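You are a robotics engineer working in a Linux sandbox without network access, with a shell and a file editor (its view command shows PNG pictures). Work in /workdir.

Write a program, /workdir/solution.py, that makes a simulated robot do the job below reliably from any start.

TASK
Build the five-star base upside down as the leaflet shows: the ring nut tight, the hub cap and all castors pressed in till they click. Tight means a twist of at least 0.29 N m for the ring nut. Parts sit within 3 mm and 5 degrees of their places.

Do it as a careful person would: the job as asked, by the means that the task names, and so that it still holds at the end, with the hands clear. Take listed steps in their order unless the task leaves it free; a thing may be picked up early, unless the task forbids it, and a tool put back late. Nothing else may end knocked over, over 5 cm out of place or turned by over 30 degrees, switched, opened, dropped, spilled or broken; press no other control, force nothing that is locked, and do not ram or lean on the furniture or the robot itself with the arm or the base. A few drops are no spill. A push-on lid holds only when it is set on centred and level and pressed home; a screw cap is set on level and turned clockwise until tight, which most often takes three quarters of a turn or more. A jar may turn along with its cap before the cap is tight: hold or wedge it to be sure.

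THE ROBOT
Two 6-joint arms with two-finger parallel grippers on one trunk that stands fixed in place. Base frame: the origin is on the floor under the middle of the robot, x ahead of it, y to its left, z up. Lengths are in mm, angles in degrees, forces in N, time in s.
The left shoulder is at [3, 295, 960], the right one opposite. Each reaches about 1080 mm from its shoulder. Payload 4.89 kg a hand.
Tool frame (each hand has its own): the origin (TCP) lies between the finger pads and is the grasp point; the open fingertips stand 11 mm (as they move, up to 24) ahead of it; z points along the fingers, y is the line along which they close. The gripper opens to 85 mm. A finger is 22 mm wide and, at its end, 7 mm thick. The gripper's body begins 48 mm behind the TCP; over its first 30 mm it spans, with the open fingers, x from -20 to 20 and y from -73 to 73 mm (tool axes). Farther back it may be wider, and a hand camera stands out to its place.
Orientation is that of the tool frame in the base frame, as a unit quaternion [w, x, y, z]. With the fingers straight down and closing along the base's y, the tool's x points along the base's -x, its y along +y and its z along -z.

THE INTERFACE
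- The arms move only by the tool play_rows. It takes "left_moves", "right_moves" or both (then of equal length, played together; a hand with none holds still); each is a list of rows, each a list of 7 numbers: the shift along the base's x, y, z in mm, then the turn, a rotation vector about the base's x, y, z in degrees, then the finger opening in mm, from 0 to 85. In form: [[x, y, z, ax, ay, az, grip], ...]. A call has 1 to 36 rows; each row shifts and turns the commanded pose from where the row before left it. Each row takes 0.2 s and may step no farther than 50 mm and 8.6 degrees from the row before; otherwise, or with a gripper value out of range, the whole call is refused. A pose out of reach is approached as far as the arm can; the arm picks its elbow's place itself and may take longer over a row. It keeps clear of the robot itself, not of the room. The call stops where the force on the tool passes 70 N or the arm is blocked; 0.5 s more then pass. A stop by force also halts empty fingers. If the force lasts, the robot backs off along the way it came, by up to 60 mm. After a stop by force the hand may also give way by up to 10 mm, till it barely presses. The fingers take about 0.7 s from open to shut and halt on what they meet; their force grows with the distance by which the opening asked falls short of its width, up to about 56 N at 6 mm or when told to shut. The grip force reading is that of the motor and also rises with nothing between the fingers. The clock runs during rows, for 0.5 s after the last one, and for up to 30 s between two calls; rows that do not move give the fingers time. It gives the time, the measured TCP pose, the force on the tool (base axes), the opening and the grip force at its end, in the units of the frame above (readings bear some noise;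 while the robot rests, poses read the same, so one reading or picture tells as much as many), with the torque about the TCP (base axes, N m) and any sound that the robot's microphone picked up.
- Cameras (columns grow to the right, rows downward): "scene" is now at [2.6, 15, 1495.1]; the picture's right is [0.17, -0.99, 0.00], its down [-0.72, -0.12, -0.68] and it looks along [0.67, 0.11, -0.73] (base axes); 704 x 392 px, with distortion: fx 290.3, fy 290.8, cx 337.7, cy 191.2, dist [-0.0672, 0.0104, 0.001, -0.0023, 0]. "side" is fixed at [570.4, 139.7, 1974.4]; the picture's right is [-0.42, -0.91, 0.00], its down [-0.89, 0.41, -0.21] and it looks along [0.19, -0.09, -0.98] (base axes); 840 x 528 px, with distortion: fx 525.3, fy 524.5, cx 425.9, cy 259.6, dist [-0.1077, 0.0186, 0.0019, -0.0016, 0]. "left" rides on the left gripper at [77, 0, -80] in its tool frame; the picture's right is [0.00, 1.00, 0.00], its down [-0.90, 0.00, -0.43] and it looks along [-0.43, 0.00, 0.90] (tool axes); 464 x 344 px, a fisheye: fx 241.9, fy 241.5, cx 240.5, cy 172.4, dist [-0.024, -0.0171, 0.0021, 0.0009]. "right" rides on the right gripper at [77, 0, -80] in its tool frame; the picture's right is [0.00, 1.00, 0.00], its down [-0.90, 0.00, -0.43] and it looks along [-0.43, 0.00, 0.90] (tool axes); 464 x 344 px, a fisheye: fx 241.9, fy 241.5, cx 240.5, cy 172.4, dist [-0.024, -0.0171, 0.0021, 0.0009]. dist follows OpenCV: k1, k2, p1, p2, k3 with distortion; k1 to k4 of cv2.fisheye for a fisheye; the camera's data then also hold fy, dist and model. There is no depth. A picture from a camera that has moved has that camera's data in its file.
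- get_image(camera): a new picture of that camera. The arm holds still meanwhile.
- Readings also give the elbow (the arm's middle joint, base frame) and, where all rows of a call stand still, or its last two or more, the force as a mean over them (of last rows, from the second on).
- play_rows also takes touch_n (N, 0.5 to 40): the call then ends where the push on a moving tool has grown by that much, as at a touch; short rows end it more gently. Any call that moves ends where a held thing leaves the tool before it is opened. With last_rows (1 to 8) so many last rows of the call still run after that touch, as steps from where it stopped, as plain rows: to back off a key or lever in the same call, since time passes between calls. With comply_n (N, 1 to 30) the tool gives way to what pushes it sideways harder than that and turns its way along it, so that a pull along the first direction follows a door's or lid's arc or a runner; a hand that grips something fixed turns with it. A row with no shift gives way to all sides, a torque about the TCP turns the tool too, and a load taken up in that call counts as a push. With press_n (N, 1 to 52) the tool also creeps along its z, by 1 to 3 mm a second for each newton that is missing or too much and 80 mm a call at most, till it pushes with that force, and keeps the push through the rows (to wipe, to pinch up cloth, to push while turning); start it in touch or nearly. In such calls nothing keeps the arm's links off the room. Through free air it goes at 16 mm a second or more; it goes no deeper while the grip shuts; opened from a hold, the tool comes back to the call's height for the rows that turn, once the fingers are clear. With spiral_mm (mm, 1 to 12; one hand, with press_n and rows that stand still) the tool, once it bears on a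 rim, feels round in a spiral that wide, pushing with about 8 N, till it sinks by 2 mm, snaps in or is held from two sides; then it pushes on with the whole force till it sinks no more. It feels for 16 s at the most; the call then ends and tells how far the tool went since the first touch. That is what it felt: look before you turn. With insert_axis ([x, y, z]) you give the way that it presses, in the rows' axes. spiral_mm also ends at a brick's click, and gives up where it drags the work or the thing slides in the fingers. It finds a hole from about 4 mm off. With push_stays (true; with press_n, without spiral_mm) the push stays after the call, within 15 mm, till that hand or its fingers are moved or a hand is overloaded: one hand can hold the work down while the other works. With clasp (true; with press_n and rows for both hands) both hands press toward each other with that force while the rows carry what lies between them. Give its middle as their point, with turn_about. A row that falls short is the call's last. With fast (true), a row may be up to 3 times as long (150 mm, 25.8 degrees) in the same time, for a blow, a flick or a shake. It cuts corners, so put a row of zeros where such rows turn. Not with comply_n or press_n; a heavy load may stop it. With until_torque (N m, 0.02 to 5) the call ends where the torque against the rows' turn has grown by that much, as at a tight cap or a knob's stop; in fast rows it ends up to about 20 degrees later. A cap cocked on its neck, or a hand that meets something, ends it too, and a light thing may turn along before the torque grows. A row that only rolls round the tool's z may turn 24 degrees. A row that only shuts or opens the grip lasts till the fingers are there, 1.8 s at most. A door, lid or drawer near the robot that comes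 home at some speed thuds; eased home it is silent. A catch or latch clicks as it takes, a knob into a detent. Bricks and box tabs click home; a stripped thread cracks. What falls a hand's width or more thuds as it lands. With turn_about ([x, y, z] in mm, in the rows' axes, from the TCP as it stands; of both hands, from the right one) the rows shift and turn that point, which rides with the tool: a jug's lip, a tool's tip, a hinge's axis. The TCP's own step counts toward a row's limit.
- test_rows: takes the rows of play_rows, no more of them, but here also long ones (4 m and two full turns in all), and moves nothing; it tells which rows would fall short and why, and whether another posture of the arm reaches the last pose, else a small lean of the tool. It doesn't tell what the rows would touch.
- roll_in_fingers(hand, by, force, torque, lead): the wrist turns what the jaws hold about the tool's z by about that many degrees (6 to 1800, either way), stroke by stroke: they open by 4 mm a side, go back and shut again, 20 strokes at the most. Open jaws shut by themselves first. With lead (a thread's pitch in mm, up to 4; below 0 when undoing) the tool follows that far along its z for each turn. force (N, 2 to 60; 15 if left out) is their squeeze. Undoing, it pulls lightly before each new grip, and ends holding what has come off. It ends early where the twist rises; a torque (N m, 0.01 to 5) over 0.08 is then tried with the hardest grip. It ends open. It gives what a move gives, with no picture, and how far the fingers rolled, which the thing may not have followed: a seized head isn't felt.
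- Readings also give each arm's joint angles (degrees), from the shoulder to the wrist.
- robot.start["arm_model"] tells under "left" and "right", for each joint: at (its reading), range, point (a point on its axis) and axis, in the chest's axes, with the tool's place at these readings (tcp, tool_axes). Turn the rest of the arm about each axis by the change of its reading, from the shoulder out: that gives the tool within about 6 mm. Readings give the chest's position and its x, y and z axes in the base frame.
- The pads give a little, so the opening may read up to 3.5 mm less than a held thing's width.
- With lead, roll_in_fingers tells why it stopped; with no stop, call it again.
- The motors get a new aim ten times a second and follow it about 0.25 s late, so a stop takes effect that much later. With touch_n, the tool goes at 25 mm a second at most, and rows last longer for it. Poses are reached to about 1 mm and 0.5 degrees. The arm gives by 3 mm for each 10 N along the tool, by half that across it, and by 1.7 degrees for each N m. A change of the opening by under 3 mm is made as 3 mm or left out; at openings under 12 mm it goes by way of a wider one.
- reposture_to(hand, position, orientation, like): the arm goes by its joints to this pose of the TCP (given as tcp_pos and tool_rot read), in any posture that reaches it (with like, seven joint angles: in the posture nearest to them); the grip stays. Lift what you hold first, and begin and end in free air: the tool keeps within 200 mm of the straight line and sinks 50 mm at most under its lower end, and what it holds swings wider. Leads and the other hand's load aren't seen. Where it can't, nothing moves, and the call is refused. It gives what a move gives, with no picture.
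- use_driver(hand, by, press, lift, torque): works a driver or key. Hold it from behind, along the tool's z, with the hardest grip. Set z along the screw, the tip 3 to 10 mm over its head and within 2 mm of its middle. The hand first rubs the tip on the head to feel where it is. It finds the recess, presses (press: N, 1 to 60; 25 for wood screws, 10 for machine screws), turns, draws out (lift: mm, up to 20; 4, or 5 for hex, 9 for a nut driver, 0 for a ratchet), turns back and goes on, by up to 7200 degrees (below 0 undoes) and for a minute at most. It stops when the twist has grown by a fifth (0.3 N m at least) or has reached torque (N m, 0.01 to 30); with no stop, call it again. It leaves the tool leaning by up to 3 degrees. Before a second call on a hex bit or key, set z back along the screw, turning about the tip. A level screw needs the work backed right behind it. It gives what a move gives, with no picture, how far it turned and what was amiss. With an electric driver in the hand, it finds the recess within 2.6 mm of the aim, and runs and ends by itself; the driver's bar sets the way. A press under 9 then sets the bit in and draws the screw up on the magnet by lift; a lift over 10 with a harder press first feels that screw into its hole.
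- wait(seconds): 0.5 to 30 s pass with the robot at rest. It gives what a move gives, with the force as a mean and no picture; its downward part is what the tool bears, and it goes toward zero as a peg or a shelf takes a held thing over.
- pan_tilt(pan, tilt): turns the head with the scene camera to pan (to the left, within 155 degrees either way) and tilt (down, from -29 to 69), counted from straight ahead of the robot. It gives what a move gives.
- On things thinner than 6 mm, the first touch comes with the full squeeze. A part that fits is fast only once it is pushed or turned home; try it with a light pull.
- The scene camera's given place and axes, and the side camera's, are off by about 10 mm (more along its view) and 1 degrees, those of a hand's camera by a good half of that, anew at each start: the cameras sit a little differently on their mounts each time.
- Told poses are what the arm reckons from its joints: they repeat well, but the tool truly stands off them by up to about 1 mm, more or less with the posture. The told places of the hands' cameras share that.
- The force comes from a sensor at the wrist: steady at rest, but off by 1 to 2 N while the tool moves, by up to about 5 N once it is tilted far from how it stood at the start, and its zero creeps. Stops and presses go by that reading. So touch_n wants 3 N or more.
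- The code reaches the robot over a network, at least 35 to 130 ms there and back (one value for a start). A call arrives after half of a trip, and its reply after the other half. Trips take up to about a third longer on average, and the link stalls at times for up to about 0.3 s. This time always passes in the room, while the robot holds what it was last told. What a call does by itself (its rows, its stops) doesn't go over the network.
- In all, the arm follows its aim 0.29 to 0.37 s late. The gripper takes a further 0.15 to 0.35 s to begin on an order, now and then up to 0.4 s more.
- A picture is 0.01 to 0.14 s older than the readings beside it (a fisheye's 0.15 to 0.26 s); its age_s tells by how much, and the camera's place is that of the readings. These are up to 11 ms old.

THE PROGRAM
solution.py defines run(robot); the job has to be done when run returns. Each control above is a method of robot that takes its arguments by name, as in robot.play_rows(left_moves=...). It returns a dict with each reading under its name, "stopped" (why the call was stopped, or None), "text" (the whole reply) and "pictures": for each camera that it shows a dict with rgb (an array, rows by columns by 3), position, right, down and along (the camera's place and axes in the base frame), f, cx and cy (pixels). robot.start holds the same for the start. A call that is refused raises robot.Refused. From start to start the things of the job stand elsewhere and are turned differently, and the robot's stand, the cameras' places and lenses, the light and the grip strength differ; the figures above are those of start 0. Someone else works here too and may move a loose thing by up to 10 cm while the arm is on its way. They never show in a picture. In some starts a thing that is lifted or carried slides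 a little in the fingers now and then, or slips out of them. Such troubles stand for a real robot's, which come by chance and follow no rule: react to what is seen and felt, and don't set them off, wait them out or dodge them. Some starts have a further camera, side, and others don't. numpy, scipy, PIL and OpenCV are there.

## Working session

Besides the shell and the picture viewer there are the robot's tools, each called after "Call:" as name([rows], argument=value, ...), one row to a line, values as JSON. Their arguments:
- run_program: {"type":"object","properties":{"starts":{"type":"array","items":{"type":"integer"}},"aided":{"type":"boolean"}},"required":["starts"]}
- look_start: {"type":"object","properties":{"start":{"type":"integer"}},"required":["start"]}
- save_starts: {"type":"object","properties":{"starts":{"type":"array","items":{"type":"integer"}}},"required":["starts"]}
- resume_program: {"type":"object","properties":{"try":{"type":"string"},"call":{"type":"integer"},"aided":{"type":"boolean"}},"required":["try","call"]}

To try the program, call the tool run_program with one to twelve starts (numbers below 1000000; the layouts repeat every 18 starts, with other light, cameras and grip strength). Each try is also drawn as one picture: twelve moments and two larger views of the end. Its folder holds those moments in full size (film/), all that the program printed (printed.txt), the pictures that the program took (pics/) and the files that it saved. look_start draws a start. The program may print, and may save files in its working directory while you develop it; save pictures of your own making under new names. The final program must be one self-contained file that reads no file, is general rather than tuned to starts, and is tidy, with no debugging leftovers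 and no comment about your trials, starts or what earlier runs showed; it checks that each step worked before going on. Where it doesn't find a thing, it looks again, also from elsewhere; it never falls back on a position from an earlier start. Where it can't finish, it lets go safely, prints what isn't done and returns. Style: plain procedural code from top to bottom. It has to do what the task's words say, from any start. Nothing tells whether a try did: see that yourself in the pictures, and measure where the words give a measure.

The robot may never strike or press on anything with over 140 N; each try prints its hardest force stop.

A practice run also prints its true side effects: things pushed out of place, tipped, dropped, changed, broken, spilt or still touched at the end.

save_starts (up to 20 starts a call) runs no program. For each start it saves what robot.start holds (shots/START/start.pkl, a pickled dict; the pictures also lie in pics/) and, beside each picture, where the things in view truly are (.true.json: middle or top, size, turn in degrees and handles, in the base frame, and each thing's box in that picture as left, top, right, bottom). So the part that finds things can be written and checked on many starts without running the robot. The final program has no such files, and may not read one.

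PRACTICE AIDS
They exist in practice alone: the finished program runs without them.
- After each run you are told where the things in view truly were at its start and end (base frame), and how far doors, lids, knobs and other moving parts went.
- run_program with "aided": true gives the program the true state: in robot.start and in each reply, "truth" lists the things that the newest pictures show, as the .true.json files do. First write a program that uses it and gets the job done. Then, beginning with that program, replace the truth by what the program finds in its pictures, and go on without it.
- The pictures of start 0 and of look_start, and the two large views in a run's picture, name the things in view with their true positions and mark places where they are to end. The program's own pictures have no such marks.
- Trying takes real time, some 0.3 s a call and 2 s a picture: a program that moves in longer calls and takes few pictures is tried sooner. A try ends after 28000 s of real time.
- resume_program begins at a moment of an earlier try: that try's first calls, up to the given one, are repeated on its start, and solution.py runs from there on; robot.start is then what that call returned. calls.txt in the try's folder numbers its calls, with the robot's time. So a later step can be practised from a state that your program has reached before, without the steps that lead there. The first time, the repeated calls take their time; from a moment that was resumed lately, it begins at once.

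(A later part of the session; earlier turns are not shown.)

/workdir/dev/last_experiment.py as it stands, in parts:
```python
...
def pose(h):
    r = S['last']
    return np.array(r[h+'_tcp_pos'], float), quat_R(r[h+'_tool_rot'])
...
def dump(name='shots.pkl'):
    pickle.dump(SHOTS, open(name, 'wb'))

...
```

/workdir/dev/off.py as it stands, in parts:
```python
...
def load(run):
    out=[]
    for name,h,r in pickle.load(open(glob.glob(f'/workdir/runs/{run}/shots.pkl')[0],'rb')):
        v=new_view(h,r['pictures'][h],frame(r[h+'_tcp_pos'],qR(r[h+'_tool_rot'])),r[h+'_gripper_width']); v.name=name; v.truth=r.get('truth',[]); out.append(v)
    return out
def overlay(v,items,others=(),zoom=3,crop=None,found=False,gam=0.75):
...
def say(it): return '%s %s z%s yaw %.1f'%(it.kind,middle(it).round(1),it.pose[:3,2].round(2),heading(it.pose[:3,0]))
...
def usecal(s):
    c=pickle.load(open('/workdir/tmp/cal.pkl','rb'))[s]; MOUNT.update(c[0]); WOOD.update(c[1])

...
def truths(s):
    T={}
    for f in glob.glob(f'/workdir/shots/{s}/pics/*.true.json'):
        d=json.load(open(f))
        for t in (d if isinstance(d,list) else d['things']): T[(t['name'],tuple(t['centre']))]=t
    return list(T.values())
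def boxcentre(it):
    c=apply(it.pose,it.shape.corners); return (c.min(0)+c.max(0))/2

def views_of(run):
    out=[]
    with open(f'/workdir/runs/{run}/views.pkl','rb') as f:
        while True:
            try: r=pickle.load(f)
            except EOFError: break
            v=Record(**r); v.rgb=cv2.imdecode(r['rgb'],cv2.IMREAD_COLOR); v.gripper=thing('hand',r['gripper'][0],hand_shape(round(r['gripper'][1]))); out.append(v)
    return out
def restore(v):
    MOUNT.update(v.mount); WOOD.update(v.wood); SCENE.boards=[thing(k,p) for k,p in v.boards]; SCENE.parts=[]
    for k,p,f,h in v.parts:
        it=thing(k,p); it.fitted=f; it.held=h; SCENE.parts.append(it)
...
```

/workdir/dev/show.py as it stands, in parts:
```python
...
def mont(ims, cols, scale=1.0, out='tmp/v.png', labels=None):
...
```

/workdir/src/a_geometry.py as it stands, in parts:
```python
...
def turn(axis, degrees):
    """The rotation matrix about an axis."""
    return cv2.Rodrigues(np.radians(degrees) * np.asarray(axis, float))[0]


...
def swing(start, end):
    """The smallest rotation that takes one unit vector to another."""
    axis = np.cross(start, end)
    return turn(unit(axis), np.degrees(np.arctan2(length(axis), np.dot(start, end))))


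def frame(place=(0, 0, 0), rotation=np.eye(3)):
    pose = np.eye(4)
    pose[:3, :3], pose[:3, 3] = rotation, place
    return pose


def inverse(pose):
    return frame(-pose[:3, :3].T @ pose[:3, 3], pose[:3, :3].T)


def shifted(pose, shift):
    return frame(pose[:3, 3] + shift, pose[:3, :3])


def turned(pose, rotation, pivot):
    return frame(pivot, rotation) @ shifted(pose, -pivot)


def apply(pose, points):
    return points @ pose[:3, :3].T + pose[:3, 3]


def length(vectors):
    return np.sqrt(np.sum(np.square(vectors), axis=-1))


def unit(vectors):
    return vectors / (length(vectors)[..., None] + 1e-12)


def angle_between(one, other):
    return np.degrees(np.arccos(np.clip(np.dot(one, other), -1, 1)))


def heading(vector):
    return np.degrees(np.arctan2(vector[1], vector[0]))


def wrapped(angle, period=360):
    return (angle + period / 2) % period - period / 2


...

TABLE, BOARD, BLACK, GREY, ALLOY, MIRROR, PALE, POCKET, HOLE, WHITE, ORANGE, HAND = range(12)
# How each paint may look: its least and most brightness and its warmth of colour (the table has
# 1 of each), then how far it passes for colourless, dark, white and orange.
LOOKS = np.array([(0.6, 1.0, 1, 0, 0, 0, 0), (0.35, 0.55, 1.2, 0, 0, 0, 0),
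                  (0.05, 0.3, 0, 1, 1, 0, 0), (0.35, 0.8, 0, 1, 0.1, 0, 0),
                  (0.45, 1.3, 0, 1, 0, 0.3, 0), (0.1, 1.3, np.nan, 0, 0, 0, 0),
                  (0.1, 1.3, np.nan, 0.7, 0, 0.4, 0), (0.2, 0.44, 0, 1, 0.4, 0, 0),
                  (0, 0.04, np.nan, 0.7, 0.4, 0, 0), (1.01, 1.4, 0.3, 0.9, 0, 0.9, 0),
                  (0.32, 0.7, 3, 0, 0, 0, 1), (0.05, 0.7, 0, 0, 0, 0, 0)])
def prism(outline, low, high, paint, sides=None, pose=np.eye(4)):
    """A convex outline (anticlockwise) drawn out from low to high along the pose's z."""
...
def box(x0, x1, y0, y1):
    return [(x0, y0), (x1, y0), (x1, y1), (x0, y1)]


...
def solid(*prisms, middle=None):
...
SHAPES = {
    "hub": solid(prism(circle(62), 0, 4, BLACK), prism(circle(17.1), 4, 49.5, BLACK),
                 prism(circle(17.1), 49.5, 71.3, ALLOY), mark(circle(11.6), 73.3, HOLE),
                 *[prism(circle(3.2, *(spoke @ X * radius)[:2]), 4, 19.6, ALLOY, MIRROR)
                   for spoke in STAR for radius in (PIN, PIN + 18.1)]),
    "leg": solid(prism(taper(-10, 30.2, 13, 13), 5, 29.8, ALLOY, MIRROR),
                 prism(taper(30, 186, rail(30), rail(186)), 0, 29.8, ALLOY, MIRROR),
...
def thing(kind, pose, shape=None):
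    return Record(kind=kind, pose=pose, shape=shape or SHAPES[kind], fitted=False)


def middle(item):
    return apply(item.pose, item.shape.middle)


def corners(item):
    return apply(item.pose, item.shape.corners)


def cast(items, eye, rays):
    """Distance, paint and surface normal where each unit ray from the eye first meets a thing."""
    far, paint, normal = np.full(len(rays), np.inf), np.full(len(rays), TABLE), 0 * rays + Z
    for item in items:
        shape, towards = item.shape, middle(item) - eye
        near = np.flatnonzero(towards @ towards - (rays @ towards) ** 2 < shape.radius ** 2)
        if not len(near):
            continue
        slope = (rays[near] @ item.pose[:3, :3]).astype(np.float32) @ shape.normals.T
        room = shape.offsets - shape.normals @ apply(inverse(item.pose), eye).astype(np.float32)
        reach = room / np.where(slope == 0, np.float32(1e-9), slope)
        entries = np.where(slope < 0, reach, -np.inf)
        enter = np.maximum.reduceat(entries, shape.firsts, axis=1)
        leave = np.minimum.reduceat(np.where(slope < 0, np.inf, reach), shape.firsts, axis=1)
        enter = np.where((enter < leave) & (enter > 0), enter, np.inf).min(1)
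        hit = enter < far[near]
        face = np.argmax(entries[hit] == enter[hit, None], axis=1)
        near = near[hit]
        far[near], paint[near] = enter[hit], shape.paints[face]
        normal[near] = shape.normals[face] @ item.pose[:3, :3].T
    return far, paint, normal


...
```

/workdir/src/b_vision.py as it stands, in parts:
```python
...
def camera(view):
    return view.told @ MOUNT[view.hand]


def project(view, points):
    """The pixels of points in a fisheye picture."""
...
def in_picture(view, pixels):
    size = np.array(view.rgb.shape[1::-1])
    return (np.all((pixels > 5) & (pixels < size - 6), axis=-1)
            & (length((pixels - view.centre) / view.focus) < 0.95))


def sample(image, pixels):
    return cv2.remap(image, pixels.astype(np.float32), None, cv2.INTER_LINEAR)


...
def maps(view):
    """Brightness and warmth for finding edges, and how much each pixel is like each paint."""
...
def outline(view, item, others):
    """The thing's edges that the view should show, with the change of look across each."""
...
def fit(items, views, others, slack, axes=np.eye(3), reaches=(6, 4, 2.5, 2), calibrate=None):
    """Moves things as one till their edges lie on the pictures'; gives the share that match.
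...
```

```bash
cd /workdir && mkdir -p tmp/old1 && cp src/*.py tmp/old1/ && python3 - <<'E'
import re
p='src/a_geometry.py'; s=open(p).read()
s=s.replace('''TABLE, BOARD, BLACK, GREY, ALLOY, MIRROR, PALE, POCKET, HOLE, WHITE, ORANGE, HAND = range(12)
''','''TABLE, BOARD, BLACK, GREY, ALLOY, MIRROR, PALE, POCKET, HOLE, WHITE, ORANGE, HAND = range(12)
SHINY = -1                              # looks like alloy where it faces up, else like a mirror
''')
s=s.replace("4, 19.6, ALLOY, MIRROR)","4, 19.6, SHINY)").replace("29.8, ALLOY, MIRROR)","29.8, SHINY)")
s=s.replace('''        normal[near] = shape.normals[face] @ item.pose[:3, :3].T
    return far, paint, normal''','''        normal[near] = shape.normals[face] @ item.pose[:3, :3].T
    return far, np.where(paint == SHINY, np.where(normal[:, 2] > 0.7, ALLOY, MIRROR), paint), normal''')
open(p,'w').write(s)
E
cat > src/c_finding.py <<'E'
# ----------------------------------------------------------------------------------- finding

TOP = 740                                       # the height of the table
SCENE = Record(parts=[], boards=[], backdrop=[], area=np.array([(410, -660), (1150, 940)]))
COUNTS = {"hub": 1, "plate": 1, "leg": 5, "castor": 5, "nut": 1, "bush": 5, "cap": 1}
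ROUND = ("plate", "nut", "cap", "bush")
# How each part may rest: its turn from upright, and the yaws in which it is looked for.
UPRIGHT = (0 * X, [0])
RESTS = {"hub": [(0 * X, range(0, 72, 6))], "plate": [UPRIGHT], "nut": [UPRIGHT],
         "leg": [(0 * X, range(0, 360, 5)), (90 * X, []), (-90 * X, []), (180 * X, [])],
         "castor": [(lean, range(0, 360, step)) for lean, step in
                    ((90 * X, 45), (-90 * X, 45), (0 * X, 20), (93 * Y, 30), (-46.5 * Y, 30))],
         "bush": [UPRIGHT, (78.6 * X, range(0, 360, 20)), (180 * X, [0])],
         "cap": [UPRIGHT, (50.7 * X, range(0, 360, 30)), (180 * X, [0])]}
FLAT = (3, 3, 0.05, 0.05, 0.05, 3)              # the slack of a thing that can only slide
# Bare metal is dark or white as the light falls, so there the outline has to count.
STRESS = {"leg": (1, 0.3, 0, 1), "bush": (0.8, 0.6, 1, 1)}


def ground(spot):
    """The height of the table or of a board at a spot."""
    inside = [abs(apply(inverse(b.pose), spot)) < b.shape.corners.max(0) for b in SCENE.boards]
    return TOP + 9 * any(x and y for x, y, _ in inside)


def resting(kind, rotation, spot):
    """A part, so turned, with its middle over the spot and its lowest point on what is there."""
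    item = thing(kind, frame(rotation=rotation))
    shift = spot - middle(item)
    shift[2] = ground(spot) - corners(item)[:, 2].min()
    return thing(kind, shifted(item.pose, shift))


def at_rest(item):
    """The part in the nearest pose in which it can rest on level ground."""
    rotation, up = item.pose[:3, :3], item.pose[2, :3]
    spin = turn(Z, (heading(up) - 90) * (item.kind in ROUND))
    rest = max((spin @ turn(lean, -1) @ Z for lean, _ in RESTS[item.kind]), key=up.dot)
    return resting(item.kind, swing(rotation @ rest, Z) @ rotation, middle(item))


def lattice(centre, half, pitch):
    """A level grid of points that reaches half (along x, along y) to each side of the centre."""
    rows, columns = (pitch * np.arange(-n, n + 1) for n in np.broadcast_to(half, 2) // pitch)
    return centre + rows[:, None, None] * X + columns[:, None] * Y


def area_round(spot, half):
    """The least and most x and y of a patch of the table."""
    return np.clip(spot[:2] + [[-half], [half]], *SCENE.area)


def fill(image, points, value):
    """Paints the convex hull of the points."""
    hull = cv2.convexHull(np.round(points * 4).astype(np.int32))
    cv2.fillConvexPoly(image, hull, value, shift=2)


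def visible(view, points, others=()):
    """1 for points that lie in the picture with neither the hand nor another thing in line."""
    free = np.ones(view.rgb.shape[:2], np.float32)
    for item in [view.gripper, *others]:
        for part in item.shape.prisms:
            fill(free, project(view, apply(item.pose, part.corners)), 0)
    pixels = project(view, points)
    return sample(cv2.erode(free, np.ones((5, 5))), pixels) * in_picture(view, pixels)


def clarity(view, item):
    """How well a view shows a thing: 1 for all of it from 300 mm straight above."""
    sight = camera(view)[:3, 3] - middle(item)
    shown = visible(view, apply(item.pose, item.shape.samples[None, ::5, 0])).mean()
    return 300 * shown ** 2 * sight[2] / length(sight) ** 2


def best_views(views, item, count):
    return sorted(views, key=lambda view: clarity(view, item), reverse=True)[:count]


def mosaic(views, points, layer, others=()):
    """A map's values on a grid of points, each from the view most nearly above it, and which
    points were seen at all."""
    values, best = None, np.zeros(points.shape[:2])
    for view in views:
        steep = unit(camera(view)[:3, 3] - points)[..., 2] * visible(view, points, others)
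        seen = sample(getattr(maps(view), layer), project(view, points))
        values = 0 * seen if values is None else values
        better = steep > np.maximum(best, 0.45)
        values[better], best[better] = seen[better], steep[better]
    return values, np.float32(best > 0)


def extent(kind):
    """Half the size of the patch in which a part and its surround are compared with a view."""
    return 1.05 * SHAPES[kind].radius + 14


def agreement(item, eye, centre, pitch, paints, seen):
    """For each shift of a part over a map: its paints' overlap with the map's, and their sum."""
    rays = unit(lattice(centre, extent(item.kind), pitch) - eye)
    paint = cast([item], eye, rays.reshape(-1, 3))[1].reshape(rays.shape[:2])
    stress = np.float32(STRESS.get(item.kind, (1, 0.8, 0.3, 1)))
    expected, paints = np.float32(LOOKS[paint, 3:]) * stress, paints * stress
    rim = np.ones((2 * int(6 / pitch) + 1,) * 2)
    window = cv2.dilate(np.float32(paint != TABLE), rim) * (paint != MIRROR)
    weights = cv2.merge([window, np.sum(expected ** 2, -1)])
    total = cv2.matchTemplate(cv2.merge([np.sum(paints ** 2, -1), 0.8 * seen + 0.2]), weights,
                              cv2.TM_CCORR)
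    return np.array([2 * cv2.matchTemplate(paints, expected, cv2.TM_CCORR), total])


def guesses(kind, views, others, area):
    """Resting poses within the area, best first, that suit the paints as seen from above."""
    pitch, found = np.clip(SHAPES[kind].radius // 10, 3, 5), []
    for lean, yaws in filter(itemgetter(1), RESTS[kind]):
        height = np.ptp((SHAPES[kind].corners @ turn(lean, -1))[:, 2])
        level = np.r_[area.mean(0), TOP + (20 if kind == "hub" else height + 3)]
        points = lattice(level, np.ptp(area, axis=0) / 2 + extent(kind), pitch)
        layer = mosaic(views, points, "paints", others)
        for rotation in (turn(Z, yaw) @ turn(lean, 1) for yaw in yaws):
            item = resting(kind, rotation, level)
            score = np.divide(*agreement(item, level + 2000 * Z, level, pitch, *layer))
            for peak in np.argwhere((score == cv2.dilate(score, np.ones((7, 7)))) & (score > 0.25)):
                spot = np.r_[level[:2] + pitch * (peak - np.array(score.shape) // 2), TOP]
                found.append(Record(score=score[tuple(peak)], rotation=rotation, spot=spot))
    return sorted(found, key=lambda guess: -guess.score)


def perched(item):
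    """Poses in which a part lies on other things, with one side or all of it."""
    level, poses = at_rest(item), []
    along = turn(Z, heading(level.pose[:3, 0]))
    for rise, axis in product((6, 15, 30), (0 * X, X, Y, -X, -Y)):
        tilt = turn(along @ axis, np.degrees(np.arctan2(rise, item.shape.radius)))
        poses.append(shifted(turned(level.pose, tilt, middle(level)), rise * Z))
    return poses


def castor_poses(pose):
    """Batches of poses in which a castor's wheels look much the same and its stem doesn't."""
    axle, centre = pose[:3, 1], pose[:3, 3]
    level = turned(pose, swing(axle, unit(axle * (Z if abs(axle[2]) > 0.5 else X + Y))), centre)
    for start in [pose] + [turned(level, turn(axis, 14), centre) for axis in (X, Y, -X, -Y)]:
        yield [[start @ frame(rotation=turn(Z, side) @ turn(Y, spin)) for spin in range(0, 360, 15)]
               for side in (0, 180)]


def right_way_round(leg, views, others):
    """The leg on that face and with that end ahead for which the views show most of its edges."""
    def support(rival):
        share = fit([rival], views, others, (4, 4, 3, 3, 3, 3), reaches=(5, 3, 2))
        return (3 * share - 1) * sum(outline(view, rival, others).weight.sum() for view in views)
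    return max((thing("leg", leg.pose @ turned(np.eye(4), turn(Z, end) @ turn(X, roll),
                                               leg.shape.middle))
                for end, roll in product((0, 180), (0, 90, 180, 270))), key=support)


def recognise(rivals, views, others, reach):
    """Of rival poses of one part, each within reach of the truth, fits the best; gives it with
    its merit, which is 1 where all its edges and paints are seen as they should be."""
    kind, spot = rivals[0].kind, middle(rivals[0])
    views, pitch = best_views(views, rivals[0], 3), np.clip(SHAPES[kind].radius / 30, 1, 3)
    wide = lattice(spot, extent(kind) + reach, pitch)
    layers = [(camera(view)[:3, 3], mosaic([view], wide, "paints", others)) for view in views[:2]]

    def slide(pose):
        item = thing(kind, pose)
        centre = np.r_[middle(item)[:2], spot[2]]
        score = np.divide(*sum(agreement(item, eye, centre, pitch, *seen) for eye, seen in layers))
        peak = np.unravel_index(np.argmax(score), score.shape)
        shift = spot - centre + np.r_[pitch * (peak - np.array(score.shape) // 2), 0]
        return score[peak], thing(kind, shifted(pose, shift))

    def settle(poses, lean):
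        fitted, tried = [], []
        for _, item in sorted(map(slide, poses), key=first, reverse=True):
            if len(tried) < 2 and all(length(corners(item) - c).max() > 8 for c in tried):
                tried.append(corners(item))
                edges = fit([item], views, others, (5, 5, 4, lean, lean, 8), reaches=(7, 4, 3, 2))
                fitted.append((edges * slide(item.pose)[0], item))
        return max(fitted, key=first)

    best = settle([rival.pose for rival in rivals], 8 if kind in ("castor", "bush", "cap") else 1)
    if kind == "castor":
        for batches in castor_poses(best[1].pose):
            best = max(best, *(settle(poses, 8) for poses in batches), key=first)
            if best[0] > 0.5:
                break
        return best
    if best[0] < 0.55:
        merit, item = settle(perched(best[1]), 5)
        best = (merit, item) if merit > 1.15 * best[0] else best
    if kind == "leg" and (best[0] < 0.55 or best[1].pose[2, 2] < 0.99):
        best = settle([right_way_round(best[1], views, others).pose], 3)
    level_off(best[1], views, others)
    return best


def level_off(item, views, others):
    """Sets a part exactly as it rests on level ground, if the views agree as well with that."""
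    level = at_rest(item)
    if length(corners(level) - corners(item)).max() < 6:
        score = fit([level], views, others, FLAT, reaches=(4, 2.5, 2))
        if score > 0.92 * fit([item], views, others, [1] * 6, reaches=(2,)):
            item.pose = level.pose


def search(kind, views, others, count, area):
    """Looks through the views for up to count parts of a kind, besides the things known."""
    left, found = guesses(kind, views, others, area), []
    for _ in range(count + 3):
        if not left or sum(merit > 0.5 for merit, _ in found) == count:
            break
        spot = left[0].spot
        rivals = [resting(kind, guess.rotation, spot) for guess in left
                  if length(guess.spot - spot) < 20][:16]
        merit, item = recognise(rivals, views, others + [known for _, known in found], 24)
        left = [guess for guess in left if length(guess.spot - spot) >= 20]
        trace("   search", round(merit, 2), say(item))  #DBG
        if merit > 0.3:
            found.append((merit, item))
            item.merit = merit  #DBG
            footprint = cv2.convexHull(np.float32(corners(item)[:, :2]))
            left = [g for g in left if cv2.pointPolygonTest(footprint, g.spot[:2], True) < -8]
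    return [item for _, item in sorted(found, key=first, reverse=True)[:count]]


def find_furniture(views):
    """Finds the table's front edge and the two boards with what stands on them."""
    points = lattice(np.array([780, 140, TOP + 9.0]), (370, 800), 2)
    warmth = mosaic(views, points, "warmth")[0]
    brown = np.uint8((warmth > 0.22) & (warmth < 0.7))
    for operation, size in ((cv2.MORPH_OPEN, 5), (cv2.MORPH_CLOSE, 25)):
        brown = cv2.morphologyEx(brown, operation, np.ones((size, size)))
    lines = cv2.findContours(brown, cv2.RETR_EXTERNAL, cv2.CHAIN_APPROX_SIMPLE)[0]
    if len(lines) < 2:
        raise RuntimeError("the boards aren't in sight")
    poses = []
    for line in sorted(lines, key=cv2.contourArea)[-2:]:
        centre, _, yaw = cv2.minAreaRect(np.float32(points[line[:, 0, 1], line[:, 0, 0], :2]))
        poses.append(frame([*centre, TOP], turn(Z, wrapped(yaw, 90))))
    right, left = sorted(poses, key=lambda pose: pose[1, 3])
    SCENE.boards = [thing("leg board", left), thing("castor board", right)]
    warmth, seen = mosaic(views, points - 9 * Z, "warmth")
    wood = ((warmth > -0.15) & (seen > 0))[:, 250:550].mean(1)
    front = points[np.argmax(wood > 0.5), 0, 0]
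    SCENE.area = np.array([(front, right[1, 3] - 230), (left[0, 3] + 280, left[1, 3] + 230)])
    # What lies behind the boards is not part of the job.
    rear, inner = left[:2, 3] + (218, -150)
    blocks = [(rear - 45, inner - 300, 30), (rear, 1000, 70), (rear + 60, 1000, 300)]
    SCENE.backdrop = [thing("backdrop", frame(TOP * Z), solid(
        *[prism(box(x, 1340, -800, y), 0, height, BOARD) for x, y, height in blocks]))]
E
cat >> dev/off.py <<'E'

VERBOSE=False
def trace(*w):
    if VERBOSE: print(*w)
def survey_views(s):
    if s<12:
        V=load(f'007_start{s}'); usecal(s); return [v for v in V if v.name=='survey']
    V=views_of(f'010_start{s}'); restore(V[17]); SCENE.parts=[]; return V[:8]
E
cat > tmp/t3.py <<'E'
exec(open('dev/off.py').read())
for s in map(int,sys.argv[1:]):
    V=survey_views(s); T=truths(s); found=[]; find_furniture(V); print(s,'area',SCENE.area.ravel().round())
    for kind,n in COUNTS.items():
        t0=time.time(); f=search(kind,V,found,n,SCENE.area); out=[]
        for it in f:
            c=boxcentre(it); tt=[t for t in T if t['name'].endswith(kind)]
            d=min([length((c-t['centre'])[:2]) for t in tt] or [-1])
            out.append('%.2f(%d,%d°)'%(it.merit,d,angle_between(it.pose[:3,2],Z)))
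        print(s,kind,'%.1fs'%(time.time()-t0),*out,'MISSING'*(len(f)<n),flush=True); found+=f[:n]
    pickle.dump([(p.kind,p.pose) for p in found],open(f'tmp/parts{s}.pkl','wb'))
E
mkdir -p tmp/oldparts && cp tmp/parts*.pkl tmp/oldparts/
(python3 tmp/t3.py 0 1 2 3 4 5 6 7 > tmp/o1 2>&1 &  python3 tmp/t3.py 8 9 10 11 12 13 14 15 > tmp/o2 2>&1; wait); cat tmp/o1 tmp/o2
```

```text
0 area [ 574. -551. 1098.  764.]
0 hub 0.9s 0.74(2,0°) 
0 plate 0.2s 0.89(3,0°) 
0 leg 5.1s 0.88(2,1°) 0.87(2,0°) 0.86(2,0°) 0.85(2,0°) 0.83(2,0°) 
0 castor 30.1s 0.59(6,77°) 0.56(77,1°) 0.52(6,2°) 0.49(4,23°) 0.48(5,87°) 
0 nut 0.4s 0.83(-1,0°) 
0 bush 2.6s 0.82(1,0°) 0.80(0,0°) 0.69(1,0°) 0.65(1,0°) 0.65(2,0°) 
0 cap 3.1s 0.49(-1,43°) 
1 area [ 538. -448. 1064.  872.]
1 hub 0.8s 0.62(1,0°) 
1 plate 0.2s 0.83(2,0°) 
1 leg 4.5s 0.81(1,0°) 0.77(1,0°) 0.77(1,0°) 0.75(0,0°) 0.72(3,2°) 
1 castor 7.9s 0.67(89,28°) 0.66(3,90°) 0.64(0,90°) 0.58(0,88°) 0.54(1,92°) 
1 nut 0.3s 0.81(-1,0°) 
1 bush 2.3s 0.84(1,0°) 0.81(1,0°) 0.81(2,0°) 0.78(1,0°) 0.76(1,0°) 
1 cap 1.2s 0.68(-1,179°) 
2 area [ 574. -482. 1098.  835.]
2 hub 0.8s 0.77(1,0°) 
2 plate 0.2s 0.85(2,0°) 
2 leg 4.5s 0.78(2,0°) 0.78(2,0°) 0.76(2,0°) 0.75(2,0°) 0.66(2,0°) 
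2 castor 26.8s 0.71(103,2°) 0.68(1,91°) 0.62(3,89°) 0.61(1,89°) 0.34(18,54°) 
2 nut 0.3s 0.75(-1,0°) 
2 bush 2.5s 0.84(2,0°) 0.80(1,0°) 0.75(2,0°) 0.73(1,0°) 0.68(1,0°) 
2 cap 1.2s 0.64(-1,41°) 
3 area [ 506. -412. 1029.  906.]
3 hub 0.8s 0.72(0,0°) 
3 plate 0.2s 0.88(0,0°) 
3 leg 4.6s 0.88(0,0°) 0.87(0,0°) 0.87(0,0°) 0.86(0,0°) 0.81(0,0°) 
3 castor 7.5s 0.68(5,88°) 0.67(162,28°) 0.64(3,90°) 0.63(0,89°) 0.53(3,73°) 
3 nut 0.3s 0.84(-1,0°) 
3 bush 3.7s 0.75(1,0°) 0.74(1,0°) 0.73(2,0°) 0.70(2,0°) 0.46(1,179°) 
3 cap 1.0s 0.71(-1,42°) 
4 area [ 608. -379. 1131.  941.]
4 hub 0.7s 0.78(0,0°) 
4 plate 0.2s 0.85(4,0°) 
4 leg 4.4s 0.83(2,0°) 0.83(3,0°) 0.83(2,0°) 0.82(2,0°) 0.82(3,0°) 
4 castor 7.7s 0.70(4,29°) 0.70(0,89°) 0.69(84,29°) 0.64(7,89°) 0.62(6,89°) 
4 nut 0.3s 0.88(-1,0°) 
4 bush 2.4s 0.83(1,0°) 0.83(1,0°) 0.81(1,0°) 0.80(1,0°) 0.66(2,78°) 
4 cap 1.4s 0.51(-1,41°) 
5 area [ 504. -415. 1026.  908.]
5 hub 0.8s 0.78(1,0°) 
5 plate 0.2s 0.82(2,0°) 
5 leg 4.2s 0.83(3,0°) 0.82(2,0°) 0.80(2,0°) 0.79(3,0°) 0.77(2,0°) 
5 castor 7.4s 0.70(112,27°) 0.64(8,102°) 0.62(0,90°) 0.59(4,90°) 0.58(7,90°) 
5 nut 0.3s 0.78(-1,0°) 
5 bush 2.2s 0.84(2,0°) 0.82(2,0°) 0.80(1,0°) 0.76(1,1°) 0.73(1,0°) 
5 cap 1.0s 0.63(-1,41°) 
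6 area [ 574. -484. 1099.  833.]
6 hub 0.7s 0.79(1,0°) 
6 plate 0.2s 0.84(0,0°) 
6 leg 4.2s 0.81(1,0°) 0.80(1,0°) 0.79(1,0°) 0.78(1,0°) 0.73(1,0°) 
6 castor 24.8s 0.75(7,89°) 0.68(91,89°) 0.60(7,89°) 0.52(5,98°) MISSING
6 nut 0.3s 0.82(-1,0°) 
6 bush 2.0s 0.87(2,0°) 0.76(2,1°) 0.72(2,0°) 0.71(2,0°) 0.66(2,0°) 
6 cap 1.2s 0.50(-1,42°) 
7 area [ 574. -413. 1097.  906.]
7 hub 0.7s 0.78(1,0°) 
7 plate 0.2s 0.89(2,0°) 
7 leg 3.7s 0.87(2,0°) 0.86(2,0°) 0.84(2,0°) 0.84(2,3°) 0.81(2,0°) 
7 castor 6.6s 0.71(3,89°) 0.64(5,90°) 0.62(71,90°) 0.59(5,88°) 0.57(2,89°) 
7 nut 0.3s 0.87(-1,0°) 
7 bush 2.0s 0.78(1,0°) 0.75(1,0°) 0.75(1,0°) 0.73(1,0°) 0.72(1,0°) 
7 cap 1.2s 0.59(-1,31°) 
8 area [ 506. -413. 1028.  906.]
8 hub 0.9s 0.62(1,0°) 
8 plate 0.2s 0.71(1,0°) 
8 leg 4.8s 0.77(1,0°) 0.75(2,0°) 0.69(1,0°) 0.67(1,0°) 0.63(1,0°) 
8 castor 7.7s 0.72(7,91°) 0.72(3,90°) 0.70(2,90°) 0.57(66,90°) 0.56(3,89°) 
8 nut 0.3s 0.78(-1,0°) 
8 bush 2.3s 0.84(2,0°) 0.83(2,0°) 0.78(2,0°) 0.75(2,0°) 0.57(2,76°) 
8 cap 1.1s 0.69(-1,43°) 
9 area [ 608. -448. 1132.  868.]
9 hub 0.8s 0.74(1,0°) 
9 plate 0.2s 0.84(1,0°) 
9 leg 4.7s 0.81(1,0°) 0.80(0,0°) 0.79(1,0°) 0.77(1,0°) 0.76(1,0°) 
9 castor 28.9s 0.72(4,88°) 0.67(75,90°) 0.62(4,91°) 0.60(3,89°) MISSING
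9 nut 0.4s 0.85(-1,0°) 
9 bush 2.5s 0.83(1,0°) 0.80(1,0°) 0.79(2,0°) 0.76(2,0°) 0.60(2,78°) 
9 cap 1.2s 0.84(-1,0°) 
10 area [ 512. -410. 1028.  907.]
10 hub 2.0s 0.78(0,0°) 
10 plate 0.2s 0.84(0,0°) 
10 leg 4.7s 0.86(1,0°) 0.85(1,0°) 0.84(1,0°) 0.83(1,0°) 0.79(1,0°) 
10 castor 7.7s 0.64(3,91°) 0.62(83,89°) 0.62(2,89°) 0.61(7,89°) 0.58(5,78°) 
10 nut 0.3s 0.88(-1,0°) 
10 bush 2.2s 0.84(0,0°) 0.82(0,0°) 0.82(0,0°) 0.81(0,0°) 0.78(1,0°) 
10 cap 1.1s 0.63(-1,41°) 
11 area [ 640. -485. 1167.  834.]
11 hub 0.8s 0.78(1,0°) 
11 plate 0.2s 0.86(1,0°) 
11 leg 4.6s 0.88(0,0°) 0.88(1,0°) 0.86(1,0°) 0.83(1,0°) 0.82(0,0°) 
11 castor 29.4s 0.70(177,30°) 0.69(2,91°) 0.56(6,99°) 0.51(9,85°) MISSING
11 nut 0.3s 0.91(-1,0°) 
11 bush 2.3s 0.84(0,0°) 0.83(0,0°) 0.82(1,0°) 0.78(0,0°) 0.57(3,74°) 
11 cap 2.7s 0.47(-1,40°) 
12 area [ 610. -379. 1132.  942.]
12 hub 0.8s 0.78(0,0°) 
12 plate 0.2s 0.83(2,0°) 
12 leg 4.5s 0.78(1,0°) 0.74(0,0°) 0.74(0,0°) 0.74(1,0°) 0.73(1,0°) 
12 castor 7.8s 0.71(4,89°) 0.71(110,89°) 0.67(3,91°) 0.62(6,89°) 0.62(5,77°) 
12 nut 0.3s 0.79(-1,0°) 
12 bush 2.6s 0.88(0,0°) 0.81(1,0°) 0.72(1,0°) 0.58(2,175°) 0.55(3,78°) 
12 cap 1.4s 0.51(-1,50°) 
13 area [ 576. -484. 1098.  833.]
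13 hub 0.8s 0.77(0,0°) 
13 plate 0.2s 0.90(1,0°) 
13 leg 4.4s 0.88(0,0°) 0.85(0,0°) 0.84(0,0°) 0.83(0,0°) 0.82(0,0°) 
13 castor 7.5s 0.66(128,32°) 0.64(4,89°) 0.64(7,90°) 0.62(3,90°) 0.61(1,89°) 
13 nut 0.3s 0.89(-1,0°) 
13 bush 2.2s 0.77(1,0°) 0.73(1,0°) 0.72(2,0°) 0.69(2,0°) 0.67(1,0°) 
13 cap 1.0s 0.60(-1,43°) 
14 area [ 608. -378. 1133.  941.]
14 hub 0.7s 0.76(0,0°) 
14 plate 0.2s 0.78(2,0°) 
14 leg 4.3s 0.75(2,0°) 0.70(1,0°) 0.70(1,0°) 0.68(0,0°) 0.66(1,0°) 
14 castor 26.8s 0.68(88,90°) 0.63(3,103°) 0.59(2,90°) 0.55(3,89°) 0.32(19,52°) 
14 nut 0.3s 0.81(-1,0°) 
14 bush 2.1s 0.83(1,0°) 0.80(1,0°) 0.75(1,0°) 0.69(1,0°) 0.68(1,0°) 
14 cap 1.0s 0.66(-1,50°) 
15 area [ 538. -518. 1063.  801.]
15 hub 0.7s 0.63(2,0°) 
15 plate 0.2s 0.78(3,0°) 
15 leg 4.2s 0.70(1,0°) 0.69(1,0°) 0.68(1,0°) 0.68(2,0°) 0.68(1,0°) 
15 castor 6.8s 0.70(5,93°) 0.67(122,31°) 0.67(5,97°) 0.67(4,30°) 0.60(6,99°) 
15 nut 0.3s 0.73(-1,0°) 
15 bush 1.9s 0.81(1,0°) 0.78(0,0°) 0.74(0,0°) 0.68(0,0°) 0.63(0,0°) 
15 cap 2.3s 0.48(-1,38°) 
```

```bash
cd /workdir && cat > tmp/t30.py <<'E'
exec(open('dev/off.py').read())
ims=[];lab=[]
for s in (0,1,3,5,9,12):
    V=survey_views(s); find_furniture(V)
    new=[thing(k,p) for k,p in pickle.load(open(f'tmp/parts{s}.pkl','rb')) if k=='cap'][0]
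    try: old=[thing(k,p) for k,p in pickle.load(open(f'tmp/oldparts/parts{s}.pkl','rb')) if k=='cap'][0]; print(s,say(old))
    except Exception: pass
    print(s,say(new), apply(inverse(SCENE.boards[0].pose),middle(new)))
    for v in best_views(V,new,2):
        im=overlay(v,[],zoom=5,gam=0.6); c=(project(v,middle(new))*5); ims.append(cv2.getRectSubPix(im,(280,280),(float(c[0]),float(c[1])))); lab.append(s)
        ims.append(overlay(v,[new],zoom=5,crop=280,gam=0.6)); lab.append(s)
mont(ims,4,labels=lab,scale=0.8)
E
python3 tmp/t30.py
```

```text
0 cap [920.9 453.4 757.9] z[-0. -0.  1.] yaw 0.0
0 cap [917.3 455.3 759.7] z[ 0.58 -0.38  0.72] yaw 58.3 [ 99.32 -78.7   19.72]
1 cap [899.6 450.1 742. ] z[ 0. -0.  1.] yaw -0.2
1 cap [899.9 450.  750.5] z[-0. -0. -1.] yaw -0.3 [ 114.14 -193.1    10.5 ]
3 cap [833.  595.4 759.1] z[0. 0. 1.] yaw 0.2
3 cap [835.2 598.3 761.3] z[-0.39 -0.55  0.74] yaw -31.0 [ 86.24 -77.72  21.27]
5 cap [790.7 464.1 748.9] z[ 0. -0.  1.] yaw 0.0
5 cap [794.3 464.  750.8] z[-0.66 -0.02  0.75] yaw -89.1 [  48.32 -214.03   10.81]
9 cap [898.6 441.1 749.7] z[-0. -0.  1.] yaw -1.9
9 cap [898.4 441.1 750.5] z[ 0. -0.  1.] yaw -0.9 [  46.41 -196.95   10.5 ]
12 cap [945.  615.4 763.4] z[-0.16  0.76  0.63] yaw -172.4 [ 93.03 -96.61  23.44]
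```

View /workdir/tmp/v.png

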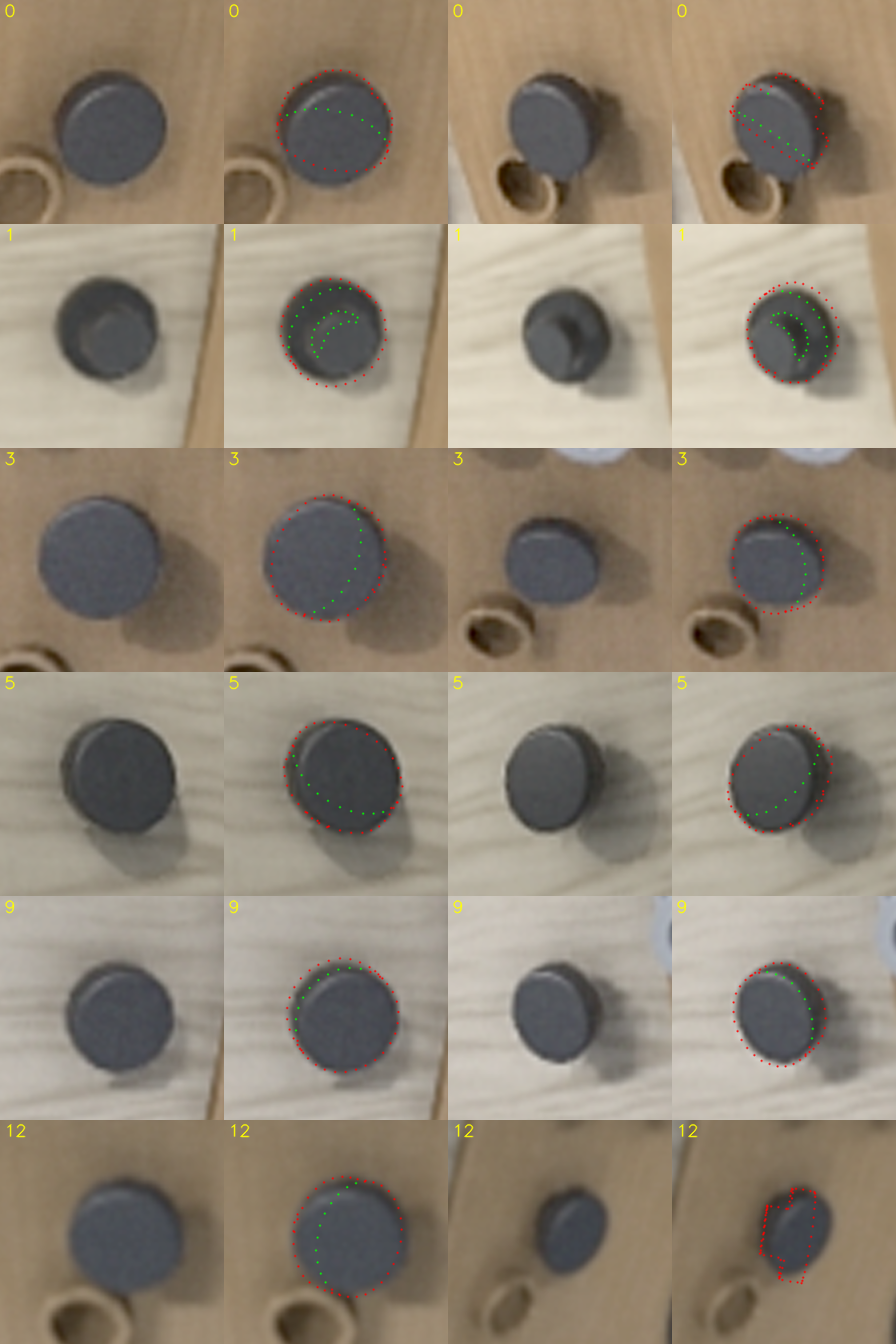

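```bash
cd /workdir && cat > tmp/t31.py <<'E'
exec(open('dev/off.py').read())
ims=[];lab=[]
for s in (6,9,11,2,3,12):
    V=survey_views(s); find_furniture(V)
    new=[thing(k,p) for k,p in pickle.load(open(f'tmp/parts{s}.pkl','rb'))]
    if s in (3,12): its=[p for p in new if p.kind=='bush' and p.pose[2,2]<-.9]
    else:
        old=[thing(k,p) for k,p in pickle.load(open(f'tmp/oldparts/parts{s}.pkl','rb')) if k=='castor']
        its=[o for o in old if min(length(corners(o)-corners(n)).max() for n in new if n.kind=='castor')>12]
    for it in its:
      print(s,say(it),it.pose[:3,1])
      for v in best_views(V,it,2):
        im=overlay(v,[],zoom=3,gam=0.6); c=(project(v,middle(it))*3); ims.append(cv2.getRectSubPix(im,(280,280),(float(c[0]),float(c[1])))); lab.append(s)
        ims.append(overlay(v,[it],zoom=3,crop=280,gam=0.6)); lab.append(s)
mont(ims,4,labels=lab,scale=0.75)
E
python3 tmp/t31.py
```

```text
6 castor [ 631.3 -227.7  768. ] z[-0.33 -0.94 -0.11] yaw 158.8 [ 0.29  0.01 -0.96]
9 castor [ 847.2 -147.2  770.2] z[ 0.94  0.33 -0.02] yaw -70.5 [-0.02 -0.   -1.  ]
11 castor [982.1 -61.3 761.5] z[0.82 0.58 0.  ] yaw -54.8 [ 0.01 -0.01 -1.  ]
11 castor [ 814.7 -115.   770.5] z[-0.88  0.47  0.01] yaw 62.0 [-0.    0.02 -1.  ]
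11 castor [ 940.1 -259.9  808.6] z[-0.01 -0.03  1.  ] yaw 90.9 [-1.   -0.02 -0.01]
2 castor [ 916.6 -107.   768. ] z[-0.95 -0.11  0.28] yaw 95.8 [-0.29  0.02 -0.96]
3 bush [ 600.8 -385.9  753.6] z[-0. -0. -1.] yaw -0.3 [-0. -1.  0.]
12 bush [676.2  63.4 752.3] z[ 0.03  0.07 -1.  ] yaw 0.2 [ 0.01 -1.   -0.07]
```

View /workdir/tmp/v.png

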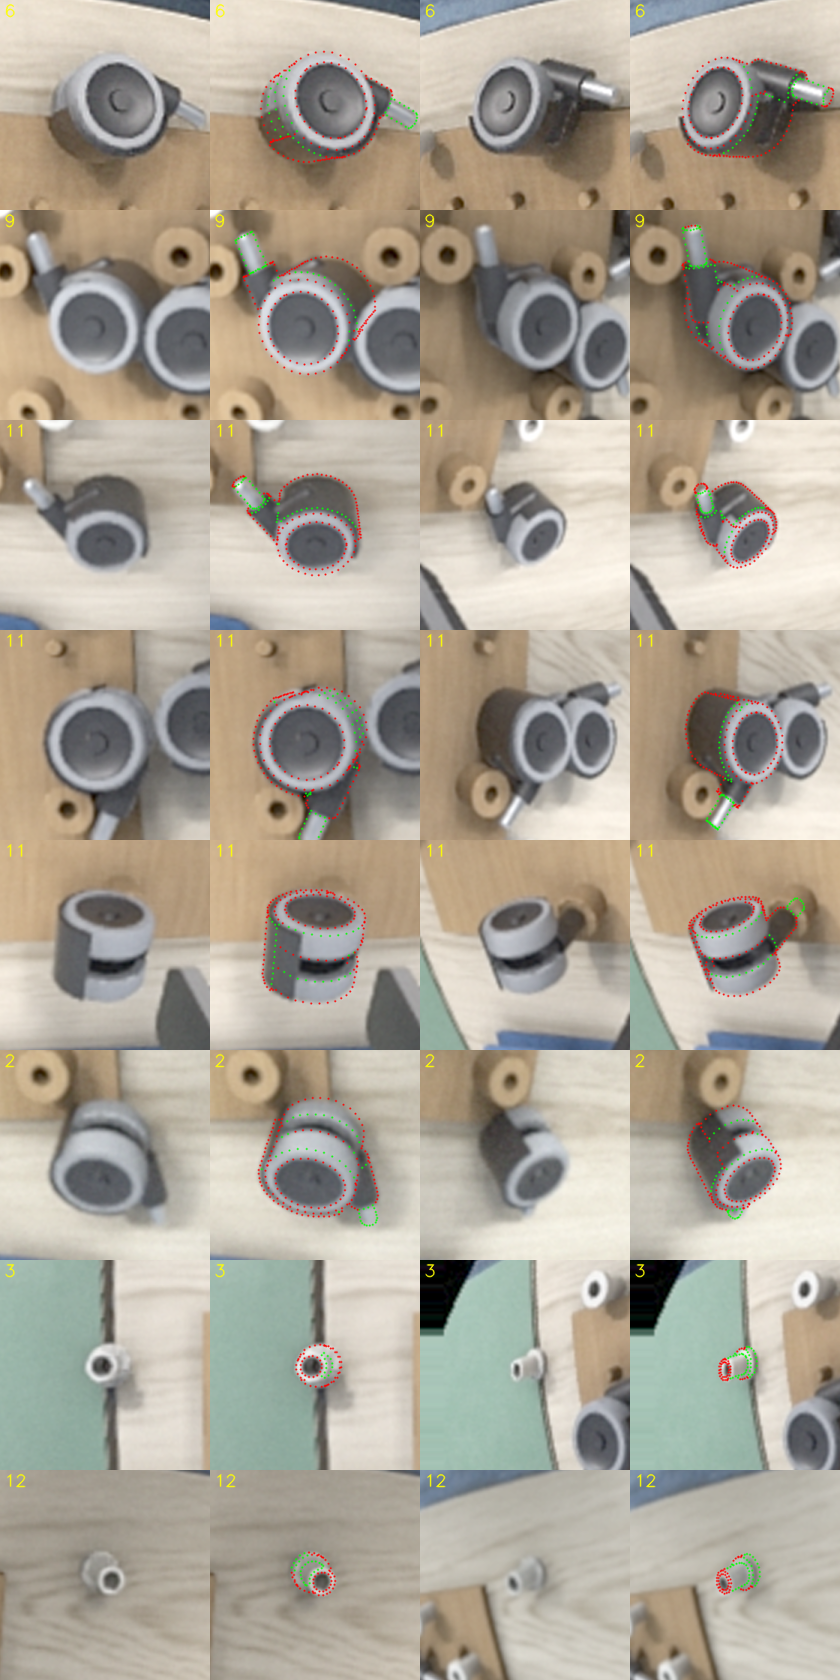

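```bash
cd /workdir && python3 - <<'E'
p='src/c_finding.py'; s=open(p).read()
old=s[s.index("    best = settle([rival.pose for rival in rivals], 8"):s.index("    if kind == \"castor\":\n        for batches")]
new='''    lean = 8 if kind == "castor" else 3 if kind in ("bush", "cap") else 1
    best = settle([rival.pose for rival in rivals], lean)
    if kind in ("bush", "cap") or (kind == "castor" and best[0] < 0.55):
        for rest, yaws in RESTS[kind]:
            poses = [resting(kind, turn(Z, yaw) @ turn(rest, 1), spot).pose for yaw in yaws]
            rival = settle(poses, lean)
            trace("      rest", rest, round(rival[0], 2), say(rival[1]))  #DBG
            best = max(best, rival, key=first)
'''
s=s.replace(old,new)
open(p,'w').write(s)
E
cat > tmp/t32.py <<'E'
exec(open('dev/off.py').read())
for s in map(int,sys.argv[1:]):
    V=survey_views(s); find_furniture(V)
    new=[thing(k,p) for k,p in pickle.load(open(f'tmp/parts{s}.pkl','rb'))]
    for it in new:
        if it.kind not in ('cap','bush'): continue
        L=[]; trace=lambda *w:L.append(w[2])
        m,r=recognise([it],V,[o for o in new if o is not it],24); 
        if it.kind=='cap' or sorted(L)[-1]-sorted(L)[-2]<0.15: print(s,it.kind,np.array(L),round(m,2),say(r))
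E
(python3 tmp/t32.py 0 1 2 3 4 5 6 7 > tmp/o1 2>&1 &  python3 tmp/t32.py 8 9 10 11 12 13 14 15 > tmp/o2 2>&1; wait); cat tmp/o1 tmp/o2
```

```text
0 cap [0.76 0.44 0.63] 0.76 cap [920.2 453.2 759.5] z[0. 0. 1.] yaw 0.0
1 cap [0.7  0.49 0.68] 0.7 cap [899.6 450.1 742. ] z[ 0. -0.  1.] yaw -0.1
2 cap [0.84 0.59 0.72] 0.84 cap [768.6 396.  750.5] z[ 0. -0.  1.] yaw 3.6
3 bush [0.41 0.39 0.47] 0.48 bush [ 600.8 -386.   753.6] z[-0. -0. -1.] yaw -0.2
3 cap [0.85 0.67 0.76] 0.85 cap [833.  595.4 759.5] z[0. 0. 1.] yaw 0.3
4 cap [0.78 0.47 0.68] 0.78 cap [940.5 507.7 750.5] z[ 0. -0.  1.] yaw -1.2
5 cap [0.8  0.57 0.67] 0.8 cap [790.7 464.1 748.8] z[ 0.   -0.01  1.  ] yaw 0.3
6 bush [0.24 0.25 0.13] 0.73 bush [ 715.7 -406.5  762.3] z[-0.01  0.    1.  ] yaw 0.2
6 cap [0.74 0.46 0.59] 0.74 cap [915.7 500.6 759.5] z[-0.  0.  1.] yaw 0.3
7 cap [0.78 0.46 0.65] 0.78 cap [947.9 567.4 759.5] z[0. 0. 1.] yaw -0.2
8 cap [0.8  0.58 0.66] 0.8 cap [856.1 458.3 750.5] z[ 0. -0.  1.] yaw 4.0
9 cap [0.85 0.68 0.72] 0.85 cap [898.4 441.  750.5] z[ 0. -0.  1.] yaw -1.7
10 cap [0.81 0.59 0.7 ] 0.81 cap [795.2 478.6 750.5] z[-0. -0.  1.] yaw -0.3
11 cap [0.72 0.44 0.59] 0.72 cap [965.3 426.8 750.5] z[ 0. -0.  1.] yaw -0.8
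12 cap [0.74 0.53 0.54] 0.74 cap [944.4 620.1 759.5] z[-0.  0.  1.] yaw 2.1
13 cap [0.83 0.58 0.73] 0.83 cap [867.2 404.2 750.5] z[-0. -0.  1.] yaw -0.2
14 cap [0.42 0.62 0.4 ] 0.67 cap [968.8 538.8 754.4] z[ 0.09 -0.77  0.63] yaw 14.7
15 cap [0.64 0.47 0.52] 0.64 cap [869.5 527.7 759.5] z[-0.  0.  1.] yaw -0.2
```

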